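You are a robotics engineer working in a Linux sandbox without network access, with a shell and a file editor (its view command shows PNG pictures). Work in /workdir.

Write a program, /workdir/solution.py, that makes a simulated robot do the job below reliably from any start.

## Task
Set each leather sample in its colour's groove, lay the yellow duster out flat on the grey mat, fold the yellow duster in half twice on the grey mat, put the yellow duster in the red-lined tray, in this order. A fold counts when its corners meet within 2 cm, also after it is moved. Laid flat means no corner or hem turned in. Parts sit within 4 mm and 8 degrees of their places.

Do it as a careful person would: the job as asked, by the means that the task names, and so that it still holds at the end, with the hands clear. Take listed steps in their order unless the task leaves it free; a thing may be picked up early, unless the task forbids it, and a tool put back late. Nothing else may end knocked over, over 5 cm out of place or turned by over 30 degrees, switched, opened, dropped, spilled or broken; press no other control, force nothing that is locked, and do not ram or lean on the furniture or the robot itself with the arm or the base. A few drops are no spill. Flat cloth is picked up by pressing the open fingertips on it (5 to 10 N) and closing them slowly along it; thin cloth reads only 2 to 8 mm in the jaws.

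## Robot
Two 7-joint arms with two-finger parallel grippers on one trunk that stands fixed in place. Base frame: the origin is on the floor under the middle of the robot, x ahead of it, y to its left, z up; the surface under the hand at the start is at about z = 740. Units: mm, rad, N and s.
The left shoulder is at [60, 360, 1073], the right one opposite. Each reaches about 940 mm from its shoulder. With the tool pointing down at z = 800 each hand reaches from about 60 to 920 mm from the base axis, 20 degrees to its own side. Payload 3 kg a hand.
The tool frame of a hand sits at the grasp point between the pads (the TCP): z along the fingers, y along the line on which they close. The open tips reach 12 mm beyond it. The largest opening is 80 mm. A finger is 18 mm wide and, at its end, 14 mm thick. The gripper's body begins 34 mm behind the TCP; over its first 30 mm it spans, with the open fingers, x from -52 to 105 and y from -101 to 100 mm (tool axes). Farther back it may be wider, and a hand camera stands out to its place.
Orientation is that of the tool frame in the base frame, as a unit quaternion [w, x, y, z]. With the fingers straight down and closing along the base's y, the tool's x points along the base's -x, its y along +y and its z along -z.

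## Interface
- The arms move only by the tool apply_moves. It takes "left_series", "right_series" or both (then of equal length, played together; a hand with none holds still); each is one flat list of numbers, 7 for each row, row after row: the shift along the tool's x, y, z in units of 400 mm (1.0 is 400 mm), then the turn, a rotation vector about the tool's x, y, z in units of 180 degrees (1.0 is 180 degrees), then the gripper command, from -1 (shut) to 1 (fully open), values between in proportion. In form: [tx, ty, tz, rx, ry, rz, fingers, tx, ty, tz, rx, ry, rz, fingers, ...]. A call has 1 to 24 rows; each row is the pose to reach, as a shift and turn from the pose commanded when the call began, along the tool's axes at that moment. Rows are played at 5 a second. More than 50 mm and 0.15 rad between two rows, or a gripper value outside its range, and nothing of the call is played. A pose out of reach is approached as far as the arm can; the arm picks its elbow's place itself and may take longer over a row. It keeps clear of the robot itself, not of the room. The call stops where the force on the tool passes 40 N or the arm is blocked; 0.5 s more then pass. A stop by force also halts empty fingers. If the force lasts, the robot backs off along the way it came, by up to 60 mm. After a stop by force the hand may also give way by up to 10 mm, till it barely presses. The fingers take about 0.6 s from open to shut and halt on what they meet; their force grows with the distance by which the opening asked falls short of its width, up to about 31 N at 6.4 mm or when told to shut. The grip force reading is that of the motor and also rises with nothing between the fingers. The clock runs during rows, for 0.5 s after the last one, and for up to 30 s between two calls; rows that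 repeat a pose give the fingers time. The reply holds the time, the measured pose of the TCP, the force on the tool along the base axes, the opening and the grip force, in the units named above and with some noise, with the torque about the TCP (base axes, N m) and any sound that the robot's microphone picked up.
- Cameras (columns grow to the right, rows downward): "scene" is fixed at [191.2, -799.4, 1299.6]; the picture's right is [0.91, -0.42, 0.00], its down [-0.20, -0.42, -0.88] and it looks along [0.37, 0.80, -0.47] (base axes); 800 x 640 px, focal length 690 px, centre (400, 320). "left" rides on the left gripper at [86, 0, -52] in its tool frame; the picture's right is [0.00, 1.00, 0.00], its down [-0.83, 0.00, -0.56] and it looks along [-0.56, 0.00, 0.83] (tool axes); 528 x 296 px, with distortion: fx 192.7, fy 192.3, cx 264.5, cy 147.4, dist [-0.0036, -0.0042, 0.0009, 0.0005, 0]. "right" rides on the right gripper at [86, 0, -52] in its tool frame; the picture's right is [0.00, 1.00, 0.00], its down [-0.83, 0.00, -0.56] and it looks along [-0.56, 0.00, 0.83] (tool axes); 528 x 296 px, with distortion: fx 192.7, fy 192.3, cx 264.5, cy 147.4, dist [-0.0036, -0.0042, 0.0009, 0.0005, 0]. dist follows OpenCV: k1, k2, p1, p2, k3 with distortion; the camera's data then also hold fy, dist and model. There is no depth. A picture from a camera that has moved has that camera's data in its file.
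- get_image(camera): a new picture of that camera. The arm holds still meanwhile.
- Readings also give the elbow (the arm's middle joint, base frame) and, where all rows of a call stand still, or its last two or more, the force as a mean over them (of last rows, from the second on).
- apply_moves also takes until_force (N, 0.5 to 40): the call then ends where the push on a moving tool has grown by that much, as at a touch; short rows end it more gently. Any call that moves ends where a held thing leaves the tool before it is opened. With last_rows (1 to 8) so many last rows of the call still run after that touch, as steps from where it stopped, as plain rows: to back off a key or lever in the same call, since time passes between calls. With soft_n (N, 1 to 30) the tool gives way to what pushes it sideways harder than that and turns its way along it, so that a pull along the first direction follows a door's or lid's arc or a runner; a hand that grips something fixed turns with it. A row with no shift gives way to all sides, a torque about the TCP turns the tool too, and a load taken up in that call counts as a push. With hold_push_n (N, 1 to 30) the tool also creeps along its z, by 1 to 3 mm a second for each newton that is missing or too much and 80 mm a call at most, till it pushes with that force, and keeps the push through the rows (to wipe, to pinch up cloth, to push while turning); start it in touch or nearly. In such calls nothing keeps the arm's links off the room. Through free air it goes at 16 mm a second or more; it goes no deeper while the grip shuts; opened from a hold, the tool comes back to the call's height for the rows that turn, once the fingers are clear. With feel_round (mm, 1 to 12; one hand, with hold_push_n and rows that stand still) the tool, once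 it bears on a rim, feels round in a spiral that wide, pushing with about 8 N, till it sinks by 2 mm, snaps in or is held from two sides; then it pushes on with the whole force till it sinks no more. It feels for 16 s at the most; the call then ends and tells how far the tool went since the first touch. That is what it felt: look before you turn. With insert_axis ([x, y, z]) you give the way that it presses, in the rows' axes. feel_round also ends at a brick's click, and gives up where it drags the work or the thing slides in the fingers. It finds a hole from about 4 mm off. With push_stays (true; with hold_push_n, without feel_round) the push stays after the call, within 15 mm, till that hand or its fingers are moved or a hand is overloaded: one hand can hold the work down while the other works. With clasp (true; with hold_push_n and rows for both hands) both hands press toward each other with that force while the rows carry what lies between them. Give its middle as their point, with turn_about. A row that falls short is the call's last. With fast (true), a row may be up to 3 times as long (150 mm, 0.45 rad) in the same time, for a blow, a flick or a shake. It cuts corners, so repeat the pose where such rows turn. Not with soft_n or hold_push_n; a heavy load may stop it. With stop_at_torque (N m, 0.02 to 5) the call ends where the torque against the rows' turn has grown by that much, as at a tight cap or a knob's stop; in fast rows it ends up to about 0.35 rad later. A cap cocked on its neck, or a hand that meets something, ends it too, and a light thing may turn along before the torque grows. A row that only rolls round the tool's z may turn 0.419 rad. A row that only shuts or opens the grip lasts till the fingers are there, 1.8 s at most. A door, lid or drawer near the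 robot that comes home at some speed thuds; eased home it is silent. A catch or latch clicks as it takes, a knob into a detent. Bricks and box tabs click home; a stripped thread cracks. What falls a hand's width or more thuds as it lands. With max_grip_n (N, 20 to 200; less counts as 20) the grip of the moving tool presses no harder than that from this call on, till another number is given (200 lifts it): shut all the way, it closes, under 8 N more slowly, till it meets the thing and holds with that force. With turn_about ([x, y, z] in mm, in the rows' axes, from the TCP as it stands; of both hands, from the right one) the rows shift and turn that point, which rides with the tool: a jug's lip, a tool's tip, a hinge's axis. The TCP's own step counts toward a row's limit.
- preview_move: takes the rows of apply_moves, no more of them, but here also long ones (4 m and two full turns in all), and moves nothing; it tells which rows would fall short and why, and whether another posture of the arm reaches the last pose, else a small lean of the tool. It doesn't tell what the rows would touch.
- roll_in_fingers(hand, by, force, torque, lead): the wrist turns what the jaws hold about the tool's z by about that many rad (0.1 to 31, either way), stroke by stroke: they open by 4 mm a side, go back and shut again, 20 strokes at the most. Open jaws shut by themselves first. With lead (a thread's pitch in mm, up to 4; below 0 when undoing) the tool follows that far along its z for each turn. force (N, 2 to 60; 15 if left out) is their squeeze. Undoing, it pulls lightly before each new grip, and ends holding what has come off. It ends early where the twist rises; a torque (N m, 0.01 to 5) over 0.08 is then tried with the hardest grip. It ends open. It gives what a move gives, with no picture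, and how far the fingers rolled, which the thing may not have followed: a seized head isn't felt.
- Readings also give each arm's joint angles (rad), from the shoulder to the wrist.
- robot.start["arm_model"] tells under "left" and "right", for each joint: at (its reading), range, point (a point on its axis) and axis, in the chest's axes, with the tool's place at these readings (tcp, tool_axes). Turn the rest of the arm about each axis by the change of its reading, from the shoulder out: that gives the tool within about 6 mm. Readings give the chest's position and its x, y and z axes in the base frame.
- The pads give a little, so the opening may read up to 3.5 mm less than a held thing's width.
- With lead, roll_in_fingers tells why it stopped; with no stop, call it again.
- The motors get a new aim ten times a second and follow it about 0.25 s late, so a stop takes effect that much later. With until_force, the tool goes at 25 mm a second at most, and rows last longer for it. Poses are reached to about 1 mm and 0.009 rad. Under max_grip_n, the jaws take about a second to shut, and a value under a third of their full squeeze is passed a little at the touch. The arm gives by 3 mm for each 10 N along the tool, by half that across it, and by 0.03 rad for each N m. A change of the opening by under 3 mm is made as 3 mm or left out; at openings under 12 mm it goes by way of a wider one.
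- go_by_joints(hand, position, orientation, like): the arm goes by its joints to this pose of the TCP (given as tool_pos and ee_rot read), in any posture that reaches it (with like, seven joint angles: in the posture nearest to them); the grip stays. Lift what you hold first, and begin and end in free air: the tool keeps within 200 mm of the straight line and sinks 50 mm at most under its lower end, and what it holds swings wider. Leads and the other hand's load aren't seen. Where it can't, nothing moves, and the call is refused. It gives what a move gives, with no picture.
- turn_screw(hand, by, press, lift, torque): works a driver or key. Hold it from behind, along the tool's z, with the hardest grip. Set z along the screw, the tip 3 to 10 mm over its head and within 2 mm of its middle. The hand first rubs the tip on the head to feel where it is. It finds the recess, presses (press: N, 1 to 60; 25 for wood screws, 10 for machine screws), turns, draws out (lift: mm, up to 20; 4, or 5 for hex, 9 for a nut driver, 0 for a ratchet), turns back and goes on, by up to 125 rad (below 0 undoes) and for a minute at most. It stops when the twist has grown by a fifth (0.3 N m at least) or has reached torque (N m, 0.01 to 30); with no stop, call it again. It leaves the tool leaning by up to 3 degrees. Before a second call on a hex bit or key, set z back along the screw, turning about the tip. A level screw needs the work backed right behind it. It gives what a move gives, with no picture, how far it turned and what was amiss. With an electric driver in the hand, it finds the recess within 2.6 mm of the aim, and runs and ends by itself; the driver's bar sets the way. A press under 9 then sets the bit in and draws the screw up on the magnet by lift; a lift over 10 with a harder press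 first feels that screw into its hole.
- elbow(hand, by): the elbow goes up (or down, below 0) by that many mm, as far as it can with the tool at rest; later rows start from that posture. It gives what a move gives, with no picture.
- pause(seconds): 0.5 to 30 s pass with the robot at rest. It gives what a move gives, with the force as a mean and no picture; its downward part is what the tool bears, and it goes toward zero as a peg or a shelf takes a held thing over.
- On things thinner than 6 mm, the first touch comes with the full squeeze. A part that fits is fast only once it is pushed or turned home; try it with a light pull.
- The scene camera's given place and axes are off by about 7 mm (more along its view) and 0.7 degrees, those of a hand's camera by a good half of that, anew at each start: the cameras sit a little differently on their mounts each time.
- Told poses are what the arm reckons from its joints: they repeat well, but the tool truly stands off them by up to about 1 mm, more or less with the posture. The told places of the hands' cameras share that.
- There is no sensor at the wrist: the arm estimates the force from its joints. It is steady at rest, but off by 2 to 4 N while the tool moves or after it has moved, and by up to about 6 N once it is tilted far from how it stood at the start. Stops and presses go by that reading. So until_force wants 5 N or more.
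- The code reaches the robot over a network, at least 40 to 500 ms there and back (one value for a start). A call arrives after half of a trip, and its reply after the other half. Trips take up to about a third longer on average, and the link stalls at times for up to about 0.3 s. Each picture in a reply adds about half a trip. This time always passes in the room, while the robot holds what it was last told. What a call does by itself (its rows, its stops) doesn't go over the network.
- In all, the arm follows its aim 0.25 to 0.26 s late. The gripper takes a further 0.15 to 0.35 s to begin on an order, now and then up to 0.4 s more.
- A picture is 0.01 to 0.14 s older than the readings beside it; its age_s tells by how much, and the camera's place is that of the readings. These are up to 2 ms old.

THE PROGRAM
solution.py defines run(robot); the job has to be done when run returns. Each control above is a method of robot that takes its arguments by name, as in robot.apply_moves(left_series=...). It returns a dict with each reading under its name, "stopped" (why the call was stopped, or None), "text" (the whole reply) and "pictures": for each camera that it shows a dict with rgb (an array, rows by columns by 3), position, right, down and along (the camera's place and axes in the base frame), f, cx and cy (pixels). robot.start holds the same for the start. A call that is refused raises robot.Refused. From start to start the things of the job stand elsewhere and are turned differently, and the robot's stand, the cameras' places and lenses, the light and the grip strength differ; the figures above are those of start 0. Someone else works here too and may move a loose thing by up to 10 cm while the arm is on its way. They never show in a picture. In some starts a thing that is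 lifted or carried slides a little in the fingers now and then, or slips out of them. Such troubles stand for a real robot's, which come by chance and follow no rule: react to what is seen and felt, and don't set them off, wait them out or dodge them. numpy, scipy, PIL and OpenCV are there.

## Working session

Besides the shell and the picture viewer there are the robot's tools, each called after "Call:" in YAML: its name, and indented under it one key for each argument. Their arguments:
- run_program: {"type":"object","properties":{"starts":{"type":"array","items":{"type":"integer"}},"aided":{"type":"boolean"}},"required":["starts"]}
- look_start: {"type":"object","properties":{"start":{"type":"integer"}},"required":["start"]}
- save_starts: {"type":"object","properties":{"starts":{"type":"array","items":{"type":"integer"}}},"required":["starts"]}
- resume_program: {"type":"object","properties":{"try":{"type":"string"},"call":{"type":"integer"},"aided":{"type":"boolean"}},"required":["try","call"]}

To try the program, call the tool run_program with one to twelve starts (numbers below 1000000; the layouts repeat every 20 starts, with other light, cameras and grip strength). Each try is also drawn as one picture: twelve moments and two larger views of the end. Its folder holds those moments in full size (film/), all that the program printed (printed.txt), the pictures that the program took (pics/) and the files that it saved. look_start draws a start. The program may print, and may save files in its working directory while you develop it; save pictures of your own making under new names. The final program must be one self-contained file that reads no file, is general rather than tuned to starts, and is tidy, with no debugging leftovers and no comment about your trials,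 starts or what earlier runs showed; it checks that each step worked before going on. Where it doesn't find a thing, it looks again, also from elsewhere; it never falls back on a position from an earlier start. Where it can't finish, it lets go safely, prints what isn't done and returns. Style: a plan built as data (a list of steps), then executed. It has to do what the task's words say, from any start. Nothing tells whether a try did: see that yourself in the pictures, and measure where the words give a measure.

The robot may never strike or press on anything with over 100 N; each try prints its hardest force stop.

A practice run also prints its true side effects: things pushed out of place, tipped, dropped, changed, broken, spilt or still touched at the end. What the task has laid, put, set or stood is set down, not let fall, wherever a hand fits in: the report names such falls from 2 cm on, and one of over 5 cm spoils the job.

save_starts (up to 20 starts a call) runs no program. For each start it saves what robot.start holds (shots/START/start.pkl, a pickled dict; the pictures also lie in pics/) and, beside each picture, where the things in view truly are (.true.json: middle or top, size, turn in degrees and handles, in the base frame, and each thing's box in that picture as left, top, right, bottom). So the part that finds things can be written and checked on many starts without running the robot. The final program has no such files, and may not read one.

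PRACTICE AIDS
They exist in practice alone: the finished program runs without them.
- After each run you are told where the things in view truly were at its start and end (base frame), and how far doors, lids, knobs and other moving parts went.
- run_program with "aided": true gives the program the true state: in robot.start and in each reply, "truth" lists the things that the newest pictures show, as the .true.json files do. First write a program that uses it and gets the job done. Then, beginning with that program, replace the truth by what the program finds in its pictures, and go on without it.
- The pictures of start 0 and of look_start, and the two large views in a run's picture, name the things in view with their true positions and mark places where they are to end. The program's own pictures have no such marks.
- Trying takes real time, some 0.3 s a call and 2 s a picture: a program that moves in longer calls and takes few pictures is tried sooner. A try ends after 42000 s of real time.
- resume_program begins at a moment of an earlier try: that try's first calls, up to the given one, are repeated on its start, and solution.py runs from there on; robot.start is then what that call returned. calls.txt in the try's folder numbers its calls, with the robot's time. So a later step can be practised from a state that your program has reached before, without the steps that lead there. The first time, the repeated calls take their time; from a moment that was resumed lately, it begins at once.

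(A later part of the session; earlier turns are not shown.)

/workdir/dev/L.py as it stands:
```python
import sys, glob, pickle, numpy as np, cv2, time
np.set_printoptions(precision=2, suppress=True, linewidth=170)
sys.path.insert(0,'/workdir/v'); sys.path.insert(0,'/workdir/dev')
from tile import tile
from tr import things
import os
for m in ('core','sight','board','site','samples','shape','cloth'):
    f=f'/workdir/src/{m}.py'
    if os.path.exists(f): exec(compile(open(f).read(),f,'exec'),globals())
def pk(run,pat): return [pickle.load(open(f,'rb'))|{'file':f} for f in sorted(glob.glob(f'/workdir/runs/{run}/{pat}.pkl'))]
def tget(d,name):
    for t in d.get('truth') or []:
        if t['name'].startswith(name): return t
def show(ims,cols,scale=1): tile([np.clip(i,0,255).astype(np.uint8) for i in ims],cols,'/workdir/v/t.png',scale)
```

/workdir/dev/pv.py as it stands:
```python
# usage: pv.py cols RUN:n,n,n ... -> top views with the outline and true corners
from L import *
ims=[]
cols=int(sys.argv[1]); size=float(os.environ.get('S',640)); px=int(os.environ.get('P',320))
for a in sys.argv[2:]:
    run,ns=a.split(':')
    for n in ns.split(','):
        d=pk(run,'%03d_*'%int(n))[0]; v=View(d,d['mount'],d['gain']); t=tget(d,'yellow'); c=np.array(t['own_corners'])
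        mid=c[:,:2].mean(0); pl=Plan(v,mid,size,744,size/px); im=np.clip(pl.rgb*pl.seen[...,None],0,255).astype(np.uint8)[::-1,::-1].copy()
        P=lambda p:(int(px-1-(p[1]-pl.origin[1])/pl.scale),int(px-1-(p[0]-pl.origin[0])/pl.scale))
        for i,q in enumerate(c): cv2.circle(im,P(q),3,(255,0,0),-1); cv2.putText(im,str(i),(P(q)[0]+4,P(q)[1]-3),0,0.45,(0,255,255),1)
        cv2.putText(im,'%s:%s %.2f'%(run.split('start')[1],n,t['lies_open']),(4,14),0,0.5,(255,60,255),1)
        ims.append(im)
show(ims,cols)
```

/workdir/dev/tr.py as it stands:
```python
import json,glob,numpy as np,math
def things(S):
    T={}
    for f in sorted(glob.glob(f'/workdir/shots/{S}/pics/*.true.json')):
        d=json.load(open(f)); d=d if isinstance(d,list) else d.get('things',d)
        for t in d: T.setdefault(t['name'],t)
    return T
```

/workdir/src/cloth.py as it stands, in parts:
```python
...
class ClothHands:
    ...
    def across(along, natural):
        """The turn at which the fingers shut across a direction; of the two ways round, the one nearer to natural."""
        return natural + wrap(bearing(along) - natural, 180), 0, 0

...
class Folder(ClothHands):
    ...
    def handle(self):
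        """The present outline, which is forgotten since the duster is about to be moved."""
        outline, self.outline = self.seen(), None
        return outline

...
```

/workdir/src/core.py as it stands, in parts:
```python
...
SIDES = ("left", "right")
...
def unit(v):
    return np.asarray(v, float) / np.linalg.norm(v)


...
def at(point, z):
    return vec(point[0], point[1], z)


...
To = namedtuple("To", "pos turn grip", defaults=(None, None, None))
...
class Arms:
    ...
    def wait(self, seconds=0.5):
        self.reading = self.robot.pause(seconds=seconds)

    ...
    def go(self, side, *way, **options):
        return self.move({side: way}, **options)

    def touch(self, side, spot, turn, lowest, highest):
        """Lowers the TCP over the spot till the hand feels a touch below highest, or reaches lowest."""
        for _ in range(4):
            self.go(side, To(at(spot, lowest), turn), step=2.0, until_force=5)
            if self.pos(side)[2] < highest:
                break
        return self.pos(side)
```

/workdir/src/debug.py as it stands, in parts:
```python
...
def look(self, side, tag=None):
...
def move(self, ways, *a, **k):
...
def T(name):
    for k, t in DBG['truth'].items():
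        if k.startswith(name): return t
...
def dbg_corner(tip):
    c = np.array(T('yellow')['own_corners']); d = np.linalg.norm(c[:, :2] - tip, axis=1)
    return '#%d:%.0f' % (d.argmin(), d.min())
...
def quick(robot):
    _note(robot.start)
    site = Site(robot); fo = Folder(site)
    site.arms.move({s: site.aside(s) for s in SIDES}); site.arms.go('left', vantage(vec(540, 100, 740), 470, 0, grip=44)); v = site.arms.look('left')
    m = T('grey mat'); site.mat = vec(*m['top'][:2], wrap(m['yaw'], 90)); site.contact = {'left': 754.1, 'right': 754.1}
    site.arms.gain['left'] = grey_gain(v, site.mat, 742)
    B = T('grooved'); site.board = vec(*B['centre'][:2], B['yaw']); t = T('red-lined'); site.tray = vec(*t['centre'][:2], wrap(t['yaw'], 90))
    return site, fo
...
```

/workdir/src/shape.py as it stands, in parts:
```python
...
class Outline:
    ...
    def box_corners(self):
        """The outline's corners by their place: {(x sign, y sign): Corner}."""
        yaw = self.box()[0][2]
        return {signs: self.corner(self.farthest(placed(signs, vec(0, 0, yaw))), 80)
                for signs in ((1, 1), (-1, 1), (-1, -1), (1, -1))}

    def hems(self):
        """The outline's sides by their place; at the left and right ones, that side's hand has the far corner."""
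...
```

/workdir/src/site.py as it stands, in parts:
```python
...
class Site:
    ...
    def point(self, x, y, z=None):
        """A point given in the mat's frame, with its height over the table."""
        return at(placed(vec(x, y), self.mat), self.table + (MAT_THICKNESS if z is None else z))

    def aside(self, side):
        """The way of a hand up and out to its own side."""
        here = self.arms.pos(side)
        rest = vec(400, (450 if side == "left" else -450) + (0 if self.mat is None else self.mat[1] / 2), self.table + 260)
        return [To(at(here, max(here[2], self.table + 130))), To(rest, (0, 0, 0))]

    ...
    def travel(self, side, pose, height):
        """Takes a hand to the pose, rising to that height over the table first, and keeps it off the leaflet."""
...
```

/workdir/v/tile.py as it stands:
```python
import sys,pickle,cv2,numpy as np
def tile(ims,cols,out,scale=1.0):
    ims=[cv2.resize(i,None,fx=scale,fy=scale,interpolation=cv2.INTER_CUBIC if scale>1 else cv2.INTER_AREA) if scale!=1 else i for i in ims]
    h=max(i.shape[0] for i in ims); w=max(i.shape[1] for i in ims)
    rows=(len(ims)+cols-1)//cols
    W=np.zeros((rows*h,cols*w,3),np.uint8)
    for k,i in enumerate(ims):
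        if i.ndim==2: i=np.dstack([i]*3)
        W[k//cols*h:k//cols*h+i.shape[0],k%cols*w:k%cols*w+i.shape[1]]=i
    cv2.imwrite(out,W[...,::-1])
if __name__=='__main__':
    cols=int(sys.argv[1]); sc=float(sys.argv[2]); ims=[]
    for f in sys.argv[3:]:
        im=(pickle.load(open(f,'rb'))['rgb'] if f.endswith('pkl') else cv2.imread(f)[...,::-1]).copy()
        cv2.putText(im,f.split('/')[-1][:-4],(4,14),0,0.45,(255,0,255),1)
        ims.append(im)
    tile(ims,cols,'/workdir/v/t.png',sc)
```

Call:
run_program:
  starts: [0,13,6,8]
  aided: true

```text
start 0: the program ran to its end; ended at 251 s after 93 calls; force stops 0; side effects: none; picture: runs/044_start0/film.png
truly, at the start (base frame, mm): grooved sample board middle [410.0, -253.0, 746.0], turned -92.0 degrees; tan leather sample middle [680.0, -247.0, 745.0], turned -104.0 degrees; black leather sample middle [544.0, -278.0, 745.0], turned -98.0 degrees; red leather sample middle [678.0, -319.0, 745.0], turned 60.0 degrees; teal leather sample middle [543.0, -163.0, 745.0], turned -90.0 degrees; brown studded leather sample middle [561.0, -335.0, 745.0], turned -89.0 degrees; silver glitter leather sample middle [559.0, -234.0, 745.0], turned -80.0 degrees; pink glitter leather sample middle [698.0, -171.0, 746.0], turned 162.0 degrees; yellow duster middle [708.0, 388.0, 757.0], its own corners [[816.0, 420.0, 741.0], [794.0, 338.0, 748.0], [585.0, 387.0, 741.0], [716.0, 471.0, 742.0]], 27% lying open; grey mat top [517.0, 60.0, 742.0], turned 90.0 degrees; cloth tray top [435.0, 366.0, 744.0], turned -92.0 degrees; sample leaflet middle [863.0, -224.0, 873.0], turned -92.0 degrees; red-lined tray middle [435.0, 366.0, 752.0], turned -92.0 degrees; blue-lined tray middle [682.0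, -505.0, 750.0], turned -90.0 degrees; folded teal t-shirt middle [473.0, -502.0, 771.0], turned -89.0 degrees
truly, at the end (base frame, mm): grooved sample board middle [410.0, -253.0, 746.0], turned -92.0 degrees; tan leather sample middle [680.0, -247.0, 745.0], turned -104.0 degrees; black leather sample middle [544.0, -278.0, 745.0], turned -98.0 degrees; red leather sample middle [678.0, -319.0, 745.0], turned 60.0 degrees; teal leather sample middle [543.0, -163.0, 745.0], turned -90.0 degrees; brown studded leather sample middle [561.0, -335.0, 745.0], turned -89.0 degrees; silver glitter leather sample middle [559.0, -234.0, 745.0], turned -80.0 degrees; pink glitter leather sample middle [698.0, -171.0, 746.0], turned 162.0 degrees; yellow duster middle [478.0, 41.0, 744.0], its own corners [[611.0, 184.0, 759.0], [331.0, 182.0, 743.0], [329.0, -109.0, 743.0], [621.0, -94.0, 750.0]], 97% lying open; grey mat top [517.0, 60.0, 742.0], turned 90.0 degrees; cloth tray top [435.0, 366.0, 744.0], turned -92.0 degrees; folded teal t-shirt middle [473.0, -502.0, 771.0], turned -89.0 degrees; folded teal t-shirt middle [476.0, -498.0, 750.0], turned -91.0 degrees; pink tin middle [457.0, -705.0, 755.0], turned -90.0 degrees; blue-lined tray middle [682.0, -505.0, 750.0], turned -90.0 degrees
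[1 t9 open 0.27 cov 0.25]
flaws {} tip #2:40 z0.0 w3.2 [2 t33 open 0.38 cov 0.31]
A 85 [118.  35.] 2 286 #0:4 z1.8 w0.0 HITCH the fingers did not catch the cloth
[3 t53 open 0.41 cov 0.38]
flaws {'far': 87, 'near': 47, 'right': 138} tip #0:6 z1.7 w0.0 HITCH the fingers did not catch the cloth
[4 t69 open 0.40 cov 0.37]
flaws {'far': 57, 'near': 62, 'right': 201} tip #0:8 z2.0 w2.1 [5 t91 open 0.43 cov 0.36]
A 58 [95. 17.] 1 329 #2:14 z1.9 w2.6 span 310>356 [0.1, -2.6, -0.8]  [6 t121 open 0.41 cov 0.39]
D 91 [230. 191.] 5 243 #1:5 z1.4 w2.1 span 221>248 [-1.0, -3.0, -0.1]  [7 t152 open 0.62 cov 0.60]
flaws {'far': 27, 'near': 32, 'left': 46, 'right': 105} z2.0 w2.4 z1.5 w2.2 span 246>262 [0.8, -5.0, 0.0]  [8 t191 open 0.79 cov 0.76 box 264 294@24,-2 dent 24 fl 2 2 4 26]
flaws {'far': 46, 'near': 6, 'left': 32, 'right': 62} z1.6 w2.1 z1.3 w2.2 span 255>264 [-1.6, -0.6, 0.3]  [9 t230 open 0.96 cov 0.94 box 293 293@11,-10 dent 8 fl 1 4 1 4]
slide 54 [10 t250 open 0.97 cov 0.94 box 293 297@-38,-16 dent 11 fl 1 5 2 4]
250.3 445

start 13: the program ran to its end; ended at 273 s after 103 calls; force stops 0; side effects: none; picture: runs/044_start13/film.png
truly, at the start (base frame, mm): grooved sample board middle [350.0, -280.0, 748.0], turned 75.0 degrees; tan leather sample middle [614.0, -340.0, 745.0], turned -93.0 degrees; black leather sample middle [512.0, -381.0, 745.0], turned -87.0 degrees; red leather sample middle [638.0, -387.0, 745.0], turned -76.0 degrees; teal leather sample middle [519.0, -248.0, 747.0], turned 5.0 degrees; brown studded leather sample middle [637.0, -441.0, 745.0], turned -74.0 degrees; silver glitter leather sample middle [499.0, -322.0, 745.0], turned -89.0 degrees; pink glitter leather sample middle [606.0, -272.0, 745.0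], turned 128.0 degrees; yellow duster middle [657.0, 306.0, 757.0], its own corners [[749.0, 354.0, 741.0], [752.0, 270.0, 741.0], [562.0, 304.0, 742.0], [643.0, 391.0, 741.0]], 26% lying open; grey mat top [467.0, -40.0, 742.0], turned 90.0 degrees; cloth tray top [369.0, 273.0, 744.0], turned -94.0 degrees; sample leaflet middle [813.0, -261.0, 873.0], turned -88.0 degrees; red-lined tray middle [369.0, 273.0, 752.0], turned -94.0 degrees; folded teal t-shirt middle [423.0, -602.0, 771.0], turned -89.0 degrees
truly, at the end (base frame, mm): grooved sample board middle [350.0, -280.0, 748.0], turned 75.0 degrees; tan leather sample middle [614.0, -340.0, 745.0], turned -93.0 degrees; black leather sample middle [512.0, -381.0, 745.0], turned -87.0 degrees; red leather sample middle [638.0, -387.0, 745.0], turned -76.0 degrees; teal leather sample middle [519.0, -248.0, 747.0], turned 5.0 degrees; brown studded leather sample middle [637.0, -441.0, 745.0], turned -74.0 degrees; silver glitter leather sample middle [499.0, -322.0, 745.0], turned -89.0 degrees; pink glitter leather sample middle [606.0, -272.0, 745.0], turned 128.0 degrees; yellow duster middle [454.0, 10.0, 744.0], its own corners [[578.0, -158.0, 743.0], [290.0, -104.0, 747.0], [330.0, 174.0, 741.0], [615.0, 126.0, 761.0]], 96% lying open; grey mat top [467.0, -40.0, 742.0], turned 90.0 degrees; cloth tray top [369.0, 273.0, 744.0], turned -94.0 degrees; folded teal t-shirt middle [423.0, -602.0, 771.0], turned -89.0 degrees; folded teal t-shirt middle [426.0, -598.0, 750.0], turned -91.0 degrees; blue-lined tray middle [632.0, -605.0, 750.0], turned -90.0 degrees; pink tin middle [407.0, -805.0, 755.0], turned -90.0 degrees
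[1 t8 open 0.26 cov 0.24]
flaws {'near': 124} tip #2:49 z-0.2 w8.2 [2 t32 open 0.39 cov 0.33]
A 53 [ 23. 123.] 12 359 #0:8 z2.0 w0.0 HITCH the fingers did not catch the cloth
[3 t52 open 0.41 cov 0.39]
flaws {'far': 67, 'near': 50, 'right': 178} tip #0:3 z1.5 w0.0 HITCH the fingers did not catch the cloth
[4 t67 open 0.41 cov 0.38]
flaws {'far': 73, 'near': 53, 'right': 176} tip #0:3 z2.0 w0.0 HITCH the fingers did not catch the cloth
[5 t82 open 0.40 cov 0.37]
flaws {'far': 86, 'near': 45, 'right': 172} tip #0:4 z1.8 w1.6 untwist [-0.075, 0.393, 0.744, 1.658, -0.023, 1.508, 0.679] [0.147, 0.34, 0.476, 1.655, 0.072, 1.511, 0.611] None
[6 t105 open 0.39 cov 0.34]
A 103 [23. 40.] 1 270 #1:77 z2.7 w4.3 span 253>303 [1.6, -3.1, 0.4]  [7 t134 open 0.48 cov 0.47]
D 92 [207. 224.] 4 256 #3:5 z1.5 w2.3 span 221>246 [1.0, 0.3, 1.6]  [8 t166 open 0.47 cov 0.46]
flaws {'far': 54, 'near': 126, 'left': 54, 'right': 159} tip #1:66 z2.7 w2.7 untwist [-0.187, 0.447, 0.892, 1.655, -0.093, 1.51, 0.731] [0.154, 0.344, 0.469, 1.653, 0.075, 1.513, 0.609] None
[9 t189 open 0.38 cov 0.31]
A 92 [70. 75.] 6 299 #0:9 z1.6 w2.0 span 266>340 [0.2, -2.9, 0.1]  [10 t222 open 0.58 cov 0.56]
D 90 [248. 279.] 2 253 #3:7 z1.4 w2.0 span 232>252 [0.6, -3.6, 0.5]  [11 t253 open 0.94 cov 0.94 box 302 294@14,48 dent 6 fl 2 6 7 4]
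slide 46 [12 t273 open 0.96 cov 0.95 box 300 295@-16,45 dent 16 fl 2 17 5 3]
273.0 516

start 6: the program ran to its end; ended at 408 s after 149 calls; force stops 0; side effects: none; picture: runs/044_start6/film.png
truly, at the start (base frame, mm): grooved sample board middle [345.0, -317.0, 748.0], turned -80.0 degrees; tan leather sample middle [697.0, -302.0, 745.0], turned 176.0 degrees; black leather sample middle [543.0, -418.0, 745.0], turned -80.0 degrees; red leather sample middle [642.0, -485.0, 745.0], turned -106.0 degrees; teal leather sample middle [505.0, -327.0, 745.0], turned -99.0 degrees; brown studded leather sample middle [439.0, -485.0, 745.0], turned -79.0 degrees; silver glitter leather sample middle [499.0, -376.0, 745.0], turned -85.0 degrees; pink glitter leather sample middle [604.0, -336.0, 745.0], turned -35.0 degrees; yellow duster middle [638.0, 241.0, 757.0], its own corners [[724.0, 275.0, 741.0], [723.0, 190.0, 741.0], [563.0, 280.0, 741.0], [645.0, 333.0, 741.0]], 22% lying open; grey mat top [467.0, -90.0, 742.0], turned 90.0 degrees; cloth tray top [387.0, 206.0, 744.0], turned -91.0 degrees; red-lined tray middle [387.0, 206.0, 752.0], turned -91.0 degrees; sample leaflet middle [816.0, -305.0, 873.0], turned -90.0 degrees
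truly, at the end (base frame, mm): grooved sample board middle [345.0, -317.0, 748.0], turned -80.0 degrees; tan leather sample middle [697.0, -302.0, 745.0], turned 176.0 degrees; black leather sample middle [543.0, -418.0, 745.0], turned -80.0 degrees; red leather sample middle [642.0, -485.0, 745.0], turned -106.0 degrees; teal leather sample middle [505.0, -327.0, 745.0], turned -99.0 degrees; brown studded leather sample middle [439.0, -485.0, 745.0], turned -79.0 degrees; silver glitter leather sample middle [499.0, -376.0, 745.0], turned -85.0 degrees; pink glitter leather sample middle [604.0, -336.0, 745.0], turned -35.0 degrees; yellow duster middle [451.0, -66.0, 743.0], its own corners [[591.0, 84.0, 751.0], [303.0, 74.0, 752.0], [306.0, -220.0, 743.0], [577.0, -195.0, 760.0]], 98% lying open; grey mat top [467.0, -90.0, 742.0], turned 90.0 degrees; cloth tray top [385.0, 214.0, 744.0], turned -93.0 degrees; folded teal t-shirt middle [423.0, -652.0, 771.0], turned -89.0 degrees; folded teal t-shirt middle [426.0, -648.0, 750.0], turned -91.0 degrees; blue-lined tray middle [632.0, -655.0, 750.0], turned -90.0 degrees; pink tin middle [407.0, -855.0, 755.0], turned -90.0 degrees
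[1 t11 open 0.22 cov 0.18]
flaws {'near': 153} tip #1:9 z0.2 w2.9 [2 t38 open 0.49 cov 0.46]
A 87 [94. 47.] 7 310 #3:6 z1.5 w2.2 span 277>330 [-0.4, -4.5, 0.6]  [3 t71 open 0.38 cov 0.36]
D 101 [194. 214.] 3 210 #2:15 STOP 75.3 ['go:261', 'touch:266', 'press:1347', 'pinch:1351'] a move was refused: row 1 steps farther than a row can; nothing moved
HITCH a move was refused: row 1 steps farther than a row can; nothing moved
[5 t86 open 0.39 cov 0.38]
flaws {'far': 65, 'near': 51, 'left': 233} tip #1:20 z2.8 w2.4 [6 t110 open 0.38 cov 0.34]
A 91 [ 59. 133.] 2 347 #3:3 z1.3 w11.7 span 318>384 [0.6, 0.3, 1.0]  [7 t142 open 0.45 cov 0.45]
D 90 [270. 225.] 3 269 #2:5 z2.4 w2.2 span 244>264 [0.1, 0.4, 0.5]  [8 t174 open 0.95 cov 0.95 box 301 294@8,50 dent 11 fl 3 4 4 9]
slide 39 untwist [0.094, 0.532, 0.709, 1.389, -0.058, 1.63, 0.787] [0.604, 0.443, 0.021, 1.381, 0.223, 1.655, 0.606] None
[9 t199 open 0.99 cov 0.98 box 299 302@-21,50 dent 8 fl 3 12 4 8]
flaws {'far': 16, 'right': 12} z1.6 w2.2 z1.4 w2.0 span 262>264 [-0.5, 1.1, 0.7]  untwist [-1.286, -0.74, 0.909, 2.7, 0.661, 1.058, -0.892] [-0.391, -0.476, 0.014, 2.742, 0.016, 0.871, -0.386] None
[10 t248 open 0.98 cov 0.97 box 299 299@2,43 dent 8 fl 3 10 2 11]
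slide 38 [11 t269 open 1.00 cov 0.98 box 298 299@-25,41 dent 7 fl 3 10 3 7]
flaws {'far': 14, 'right': 10} z2.0 w2.2 z1.6 w2.2 span 266>264 [-0.4, 0.5, -0.5]  untwist [-1.401, -0.848, 1.011, 2.684, 0.775, 1.136, -0.979] [-0.387, -0.471, 0.014, 2.744, 0.003, 0.866, -0.379] None
[12 t320 open 0.99 cov 0.99 box 300 298@6,43 dent 9 fl 4 10 4 10]
slide 44 untwist [-1.068, -0.595, 0.703, 2.721, 0.464, 0.951, -0.738] [-0.386, -0.466, 0.005, 2.74, 0.003, 0.869, -0.38] None
[13 t344 open 1.00 cov 0.99 box 299 300@-30,35 dent 10 fl 3 10 4 9]
flaws {'far': 17} z2.0 w2.0 z1.5 w2.2 span 256>263 [-0.9, 1.5, -0.3]  [14 t384 open 0.97 cov 0.95 box 294 300@10,37 dent 9 fl 2 10 4 4]
slide 43 [15 t407 open 0.98 cov 0.98 box 298 300@-16,25 dent 12 fl 2 4 6 11]
406.9 665

start 8: the program ran to its end; ended at 389 s after 142 calls; force stops 0; side effects: none; picture: runs/044_start8/film.png
truly, at the start (base frame, mm): grooved sample board middle [512.0, -200.0, 748.0], turned 109.0 degrees; tan leather sample middle [776.0, -293.0, 745.0], turned -94.0 degrees; black leather sample middle [656.0, -348.0, 745.0], turned -92.0 degrees; red leather sample middle [795.0, -345.0, 745.0], turned -91.0 degrees; teal leather sample middle [474.0, -371.0, 745.0], turned -101.0 degrees; brown studded leather sample middle [714.0, -391.0, 745.0], turned 93.0 degrees; silver glitter leather sample middle [668.0, -302.0, 745.0], turned -100.0 degrees; pink glitter leather sample middle [775.0, -244.0, 745.0], turned 105.0 degrees; yellow duster middle [827.0, 297.0, 759.0], its own corners [[906.0, 349.0, 741.0], [915.0, 251.0, 748.0], [754.0, 309.0, 743.0], [841.0, 380.0, 741.0]], 26% lying open; grey mat top [617.0, 10.0, 742.0], turned 90.0 degrees; cloth tray top [532.0, 339.0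, 744.0], turned -91.0 degrees; pink tin middle [557.0, -755.0, 755.0], turned -90.0 degrees; red-lined tray middle [532.0, 339.0, 752.0], turned -91.0 degrees; folded teal t-shirt middle [573.0, -552.0, 771.0], turned -89.0 degrees; folded teal t-shirt middle [576.0, -548.0, 750.0], turned -91.0 degrees
truly, at the end (base frame, mm): grooved sample board middle [512.0, -202.0, 748.0], turned 109.0 degrees; tan leather sample middle [776.0, -293.0, 745.0], turned -94.0 degrees; black leather sample middle [656.0, -348.0, 745.0], turned -92.0 degrees; red leather sample middle [795.0, -345.0, 745.0], turned -91.0 degrees; teal leather sample middle [474.0, -371.0, 745.0], turned -101.0 degrees; brown studded leather sample middle [714.0, -391.0, 745.0], turned 93.0 degrees; silver glitter leather sample middle [668.0, -302.0, 745.0], turned -100.0 degrees; pink glitter leather sample middle [775.0, -244.0, 745.0], turned 105.0 degrees; yellow duster middle [589.0, 43.0, 744.0], its own corners [[692.0, -109.0, 745.0], [447.0, -99.0, 757.0], [445.0, 195.0, 745.0], [694.0, 177.0, 765.0]], 89% lying open; grey mat top [617.0, 10.0, 742.0], turned 90.0 degrees; cloth tray top [532.0, 339.0, 744.0], turned -91.0 degrees; folded teal t-shirt middle [573.0, -552.0, 771.0], turned -89.0 degrees; folded teal t-shirt middle [576.0, -548.0, 750.0], turned -91.0 degrees; pink tin middle [557.0, -755.0, 755.0], turned -90.0 degrees
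[1 t8 open 0.26 cov 0.21]
flaws {} tip #2:39 z-0.2 w3.2 [2 t33 open 0.33 cov 0.29]
A 47 [121. 172.] 11 286 #0:11 z1.0 w2.2 span 262>355 [-0.7, -3.9, 0.1]  [3 t64 open 0.38 cov 0.34]
D 79 [245. 148.] 7 269 #1:7 z2.0 w2.0 span 246>264 [-0.2, -0.7, -0.4]  [4 t96 open 0.80 cov 0.75 box 281 280@42,70 dent 19 fl 9 7 4 10]
flaws {} tip #2:13 z1.5 w2.0 untwist [0.152, 0.941, 0.846, 0.841, -0.435, 1.792, 0.764] [0.435, 0.806, 0.201, 0.86, 0.03, 1.742, 0.59] None
[5 t121 open 0.45 cov 0.41]
A 66 [ 22. 191.] 13 374 #0:10 z2.5 w2.2 span 343>384 [-0.5, -3.9, 0.9]  [6 t152 open 0.44 cov 0.40]
D 101 [219.  17.] 8 254 #1:12 z2.2 w2.0 span 232>261 [-0.9, -5.1, 0.4]  [7 t183 open 0.87 cov 0.81 box 266 286@10,70 dent 7 fl 3 4 3 3]
slide 59 [8 t204 open 0.89 cov 0.83 box 262 290@-28,58 dent 5 fl 2 3 3 2]
flaws {'far': 12, 'right': 25} z1.3 w2.4 z1.9 w2.2 span 253>264 [-1.2, -1.8, 0.8]  [9 t245 open 0.88 cov 0.83 box 260 293@12,39 dent 3 fl 3 4 1 2]
slide 65 [10 t265 open 0.88 cov 0.82 box 263 292@-40,27 dent 26 fl 2 3 7 3]
flaws {'far': 12, 'left': 26} z1.3 w2.4 z2.1 w10.8 span 257>263 [0.3, -0.4, -0.3]  [11 t306 open 0.90 cov 0.83 box 260 299@17,41 dent 3 fl 3 4 1 1]
slide 65 [12 t328 open 0.89 cov 0.83 box 262 298@-39,33 dent 18 fl 3 3 6 1]
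flaws {'far': 10, 'left': 26} z1.5 w2.4 z2.2 w3.6 span 258>263 [-1.5, -0.9, -0.1]  [13 t367 open 0.88 cov 0.82 box 261 296@20,41 dent 6 fl 3 5 2 1]
slide 65 [14 t388 open 0.89 cov 0.83 box 261 298@-35,35 dent 16 fl 3 3 7 3]
388.5 676
```

```bash
cd /workdir/dev; P=300 S=520 python3 pv.py 6 044_start0:2,3,6,7,8,10 044_start13:2,6,7,8,11,12 044_start6:3,7,8,9,11,15 044_start8:3,4,7,8,10,14
```

```text
(no output)
```

View /workdir/v/t.png

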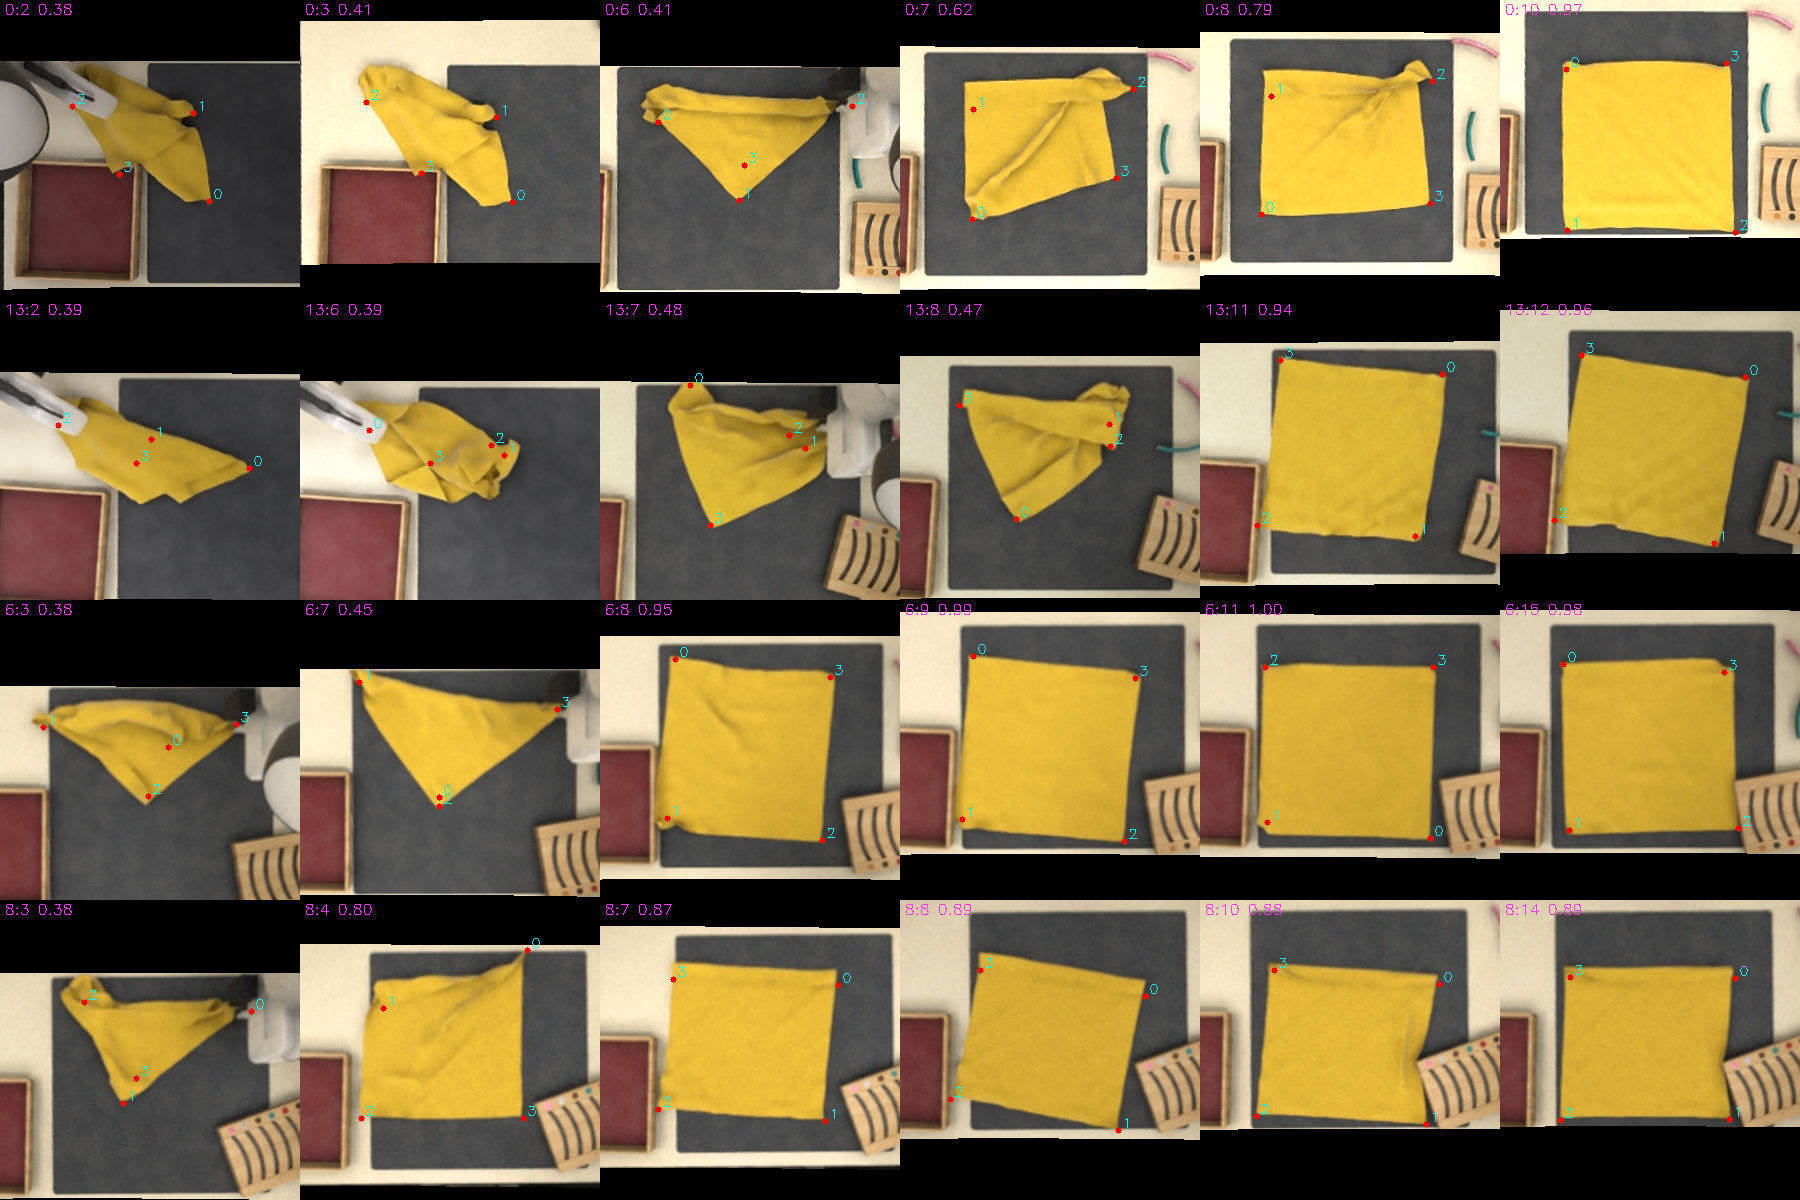

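```bash
cd /workdir; grep -n " 7[0-9]\.[0-9]" runs/044_start6/calls.txt | cut -c1-260; tail -2 runs/044_start6/calls.txt | cut -c1-200; tail -1 runs/044_start0/calls.txt | cut -c1-200; ls runs/044_start6 | head -30; cd dev; python3 - <<'E'
from L import *
d=pk('044_start6','003_*')[0]; print({k:v for k,v in d['reading'].items() if 'pos' in k or 'joint' in k or 'elbow' in k})
d=pk('044_start6','004_*')[0]; print({k:v for k,v in d['reading'].items() if 'pos' in k or 'joint' in k or 'elbow' in k})
E
```

```text
23:23 70.8 s apply_moves
24:24 71.1 s get_image
25:25 73.0 s apply_moves
26:26 74.2 s apply_moves
27:27 75.3 s apply_moves
28:28 76.7 s apply_moves
29:29 79.5 s apply_moves
147 406.9 s apply_moves
148 407.2 s get_image
93 250.5 s get_image
000_l_quick.pkl
001_l_is_flat.pkl
002_r_open_up.pkl
003_l_open_up.pkl
004_l_is_flat.pkl
005_l_is_flat.pkl
006_r_open_up.pkl
007_l_open_up.pkl
008_l_spread.pkl
009_l_is_flat.pkl
010_l_spread.pkl
011_l_is_flat.pkl
012_l_spread.pkl
013_l_is_flat.pkl
014_l_spread.pkl
015_l_is_flat.pkl
calls.txt
film
film.png
pics
printed.txt
solution.py
{'left_tool_pos': [525.8, 6.9, 1058.0], 'left_joint angles': [0.241, 0.354, 0.393, 1.623, 0.099, 1.518, 0.609], 'left_elbow': [228.9, 286.1, 1342.9], 'right_tool_pos': [595.9, -217.6, 761.7], 'right_joint angles': [0.131, 0.588, 0.113, 2.159, -0.162, 0.408, -1.203], 'right_elbow': [299.9, -319.1, 1291.0], "left joints allow a turn about the tool's z of": [4.887, -1.571], 'chest position': [0.1, 0.1, 1073.0]}
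{'left_tool_pos': [525.8, -51.8, 1088.5], 'left_joint angles': [0.335, 0.464, 0.4, 1.393, 0.091, 1.623, 0.712], 'left_elbow': [246.9, 261.0, 1321.0], 'right_tool_pos': [400.0, -494.4, 1000.5], 'right_joint angles': [-0.476, -0.471, 0.105, 2.74, 0.059, 0.871, -0.421], 'right_elbow': [2.1, -320.1, 1392.0], "left joints allow a turn about the tool's z of": [4.887, -1.396], 'chest position': [0.2, -0.1, 1073.0]}
```

```bash
cd /workdir/src; cat > x7.py <<'E'
def zs(): return [round(c[2]) for c in T('yellow')['own_corners']]
def run(robot):
  try:
    site, fo = quick(robot); a = site.arms; fo.spot = site.point(0, 20)
    o = fo.handle(); print(zs()); a.look('left')
    for signs, c in o.box_corners().items():
        side = 'left' if signs[1] > 0 else 'right'; out = -unit(c.hems[0] + c.hems[1])
        print(signs, dbg_corner(c.tip), end=' ')
        if dbg_corner(c.tip)[1] == '2': continue
        turn = fo.across(out, -signs[1] * 60); lv = site.contact[side]
        a.move({s: site.aside(s) for s in SIDES if s != side})
        site.travel(side, To(at(c.tip - 55 * out, lv + 10), turn, 0), 70)
        a.go(side, To(at(c.tip - 45 * out, lv + 4)), To(at(c.tip - 8 * out, lv + 3.5)), step=6)
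        z = a.touch(side, c.tip - 8 * out, turn, lv - 3, lv + 8); a.wait(1); 
        a.go(side, To(z + at(5 * out, 4)), To(z + at(16 * out, 5)), To(z + at(16 * out, 60)), step=10); a.look(side); print(round(z[2] - lv, 1), zs())
    o = fo.handle(); a.wait(5); a.look('left'); print(zs())
  except Exception as e: print(traceback.format_exc()[-400:])
  print(site.arms.reading['time_s'], round(_time.time() - _T0))
E
./build.sh core.py sight.py board.py site.py samples.py shape.py cloth.py debug.py x7.py
```

```text
built
```

Call:
resume_program:
  try: "044_start6"
  call: 148
  aided: true

```text
start 6: the program ran to its end; ended at 493 s after 38 calls; force stops 0; side effects: none; picture: runs/045_start6/film.png
truly, at the start (base frame, mm): grooved sample board middle [345.0, -317.0, 748.0], turned -80.0 degrees; tan leather sample middle [697.0, -302.0, 745.0], turned 176.0 degrees; black leather sample middle [543.0, -418.0, 745.0], turned -80.0 degrees; red leather sample middle [642.0, -485.0, 745.0], turned -106.0 degrees; teal leather sample middle [505.0, -327.0, 745.0], turned -99.0 degrees; brown studded leather sample middle [439.0, -485.0, 745.0], turned -79.0 degrees; silver glitter leather sample middle [499.0, -376.0, 745.0], turned -85.0 degrees; pink glitter leather sample middle [604.0, -336.0, 745.0], turned -35.0 degrees; yellow duster middle [638.0, 241.0, 757.0], its own corners [[724.0, 275.0, 741.0], [723.0, 190.0, 741.0], [563.0, 280.0, 741.0], [645.0, 333.0, 741.0]], 22% lying open; grey mat top [467.0, -90.0, 742.0], turned 90.0 degrees; cloth tray top [387.0, 206.0, 744.0], turned -91.0 degrees; red-lined tray middle [387.0, 206.0, 752.0], turned -91.0 degrees; sample leaflet middle [816.0, -305.0, 873.0], turned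 -90.0 degrees
truly, at the end (base frame, mm): grooved sample board middle [345.0, -317.0, 748.0], turned -80.0 degrees; tan leather sample middle [697.0, -302.0, 745.0], turned 176.0 degrees; black leather sample middle [543.0, -418.0, 745.0], turned -80.0 degrees; red leather sample middle [642.0, -485.0, 745.0], turned -106.0 degrees; teal leather sample middle [505.0, -327.0, 745.0], turned -99.0 degrees; brown studded leather sample middle [439.0, -485.0, 745.0], turned -79.0 degrees; silver glitter leather sample middle [499.0, -376.0, 745.0], turned -85.0 degrees; pink glitter leather sample middle [604.0, -336.0, 745.0], turned -35.0 degrees; yellow duster middle [477.0, -186.0, 749.0], its own corners [[424.0, -81.0, 743.0], [294.0, -175.0, 754.0], [392.0, -218.0, 757.0], [629.0, -192.0, 742.0]], 58% lying open; grey mat top [467.0, -90.0, 742.0], turned 90.0 degrees; cloth tray top [386.0, 215.0, 744.0], turned -92.0 degrees; folded teal t-shirt middle [423.0, -652.0, 771.0], turned -89.0 degrees; folded teal t-shirt middle [426.0, -648.0, 750.0], turned -91.0 degrees; blue-lined tray middle [632.0, -655.0, 750.0], turned -90.0 degrees; pink tin middle [407.0, -855.0, 755.0], turned -90.0 degrees
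[2 t421 open 0.56 cov 0.55]
[743, 753, 756, 759]
(1, 1) #3:103 1.7 [743, 753, 757, 743]
(-1, 1) #1:29 1.6 [743, 753, 757, 743]
(-1, -1) #2:92 (1, -1) #3:39 3.3 [743, 754, 757, 742]
untwist [1.159, 0.871, -0.75, 0.84, 0.792, 1.906, 0.672] [0.789, 0.759, 0.047, 0.88, 0.264, 1.773, 0.845] None
[8 t486 open 0.58 cov 0.57]
[743, 754, 757, 742]
491.9 833
```

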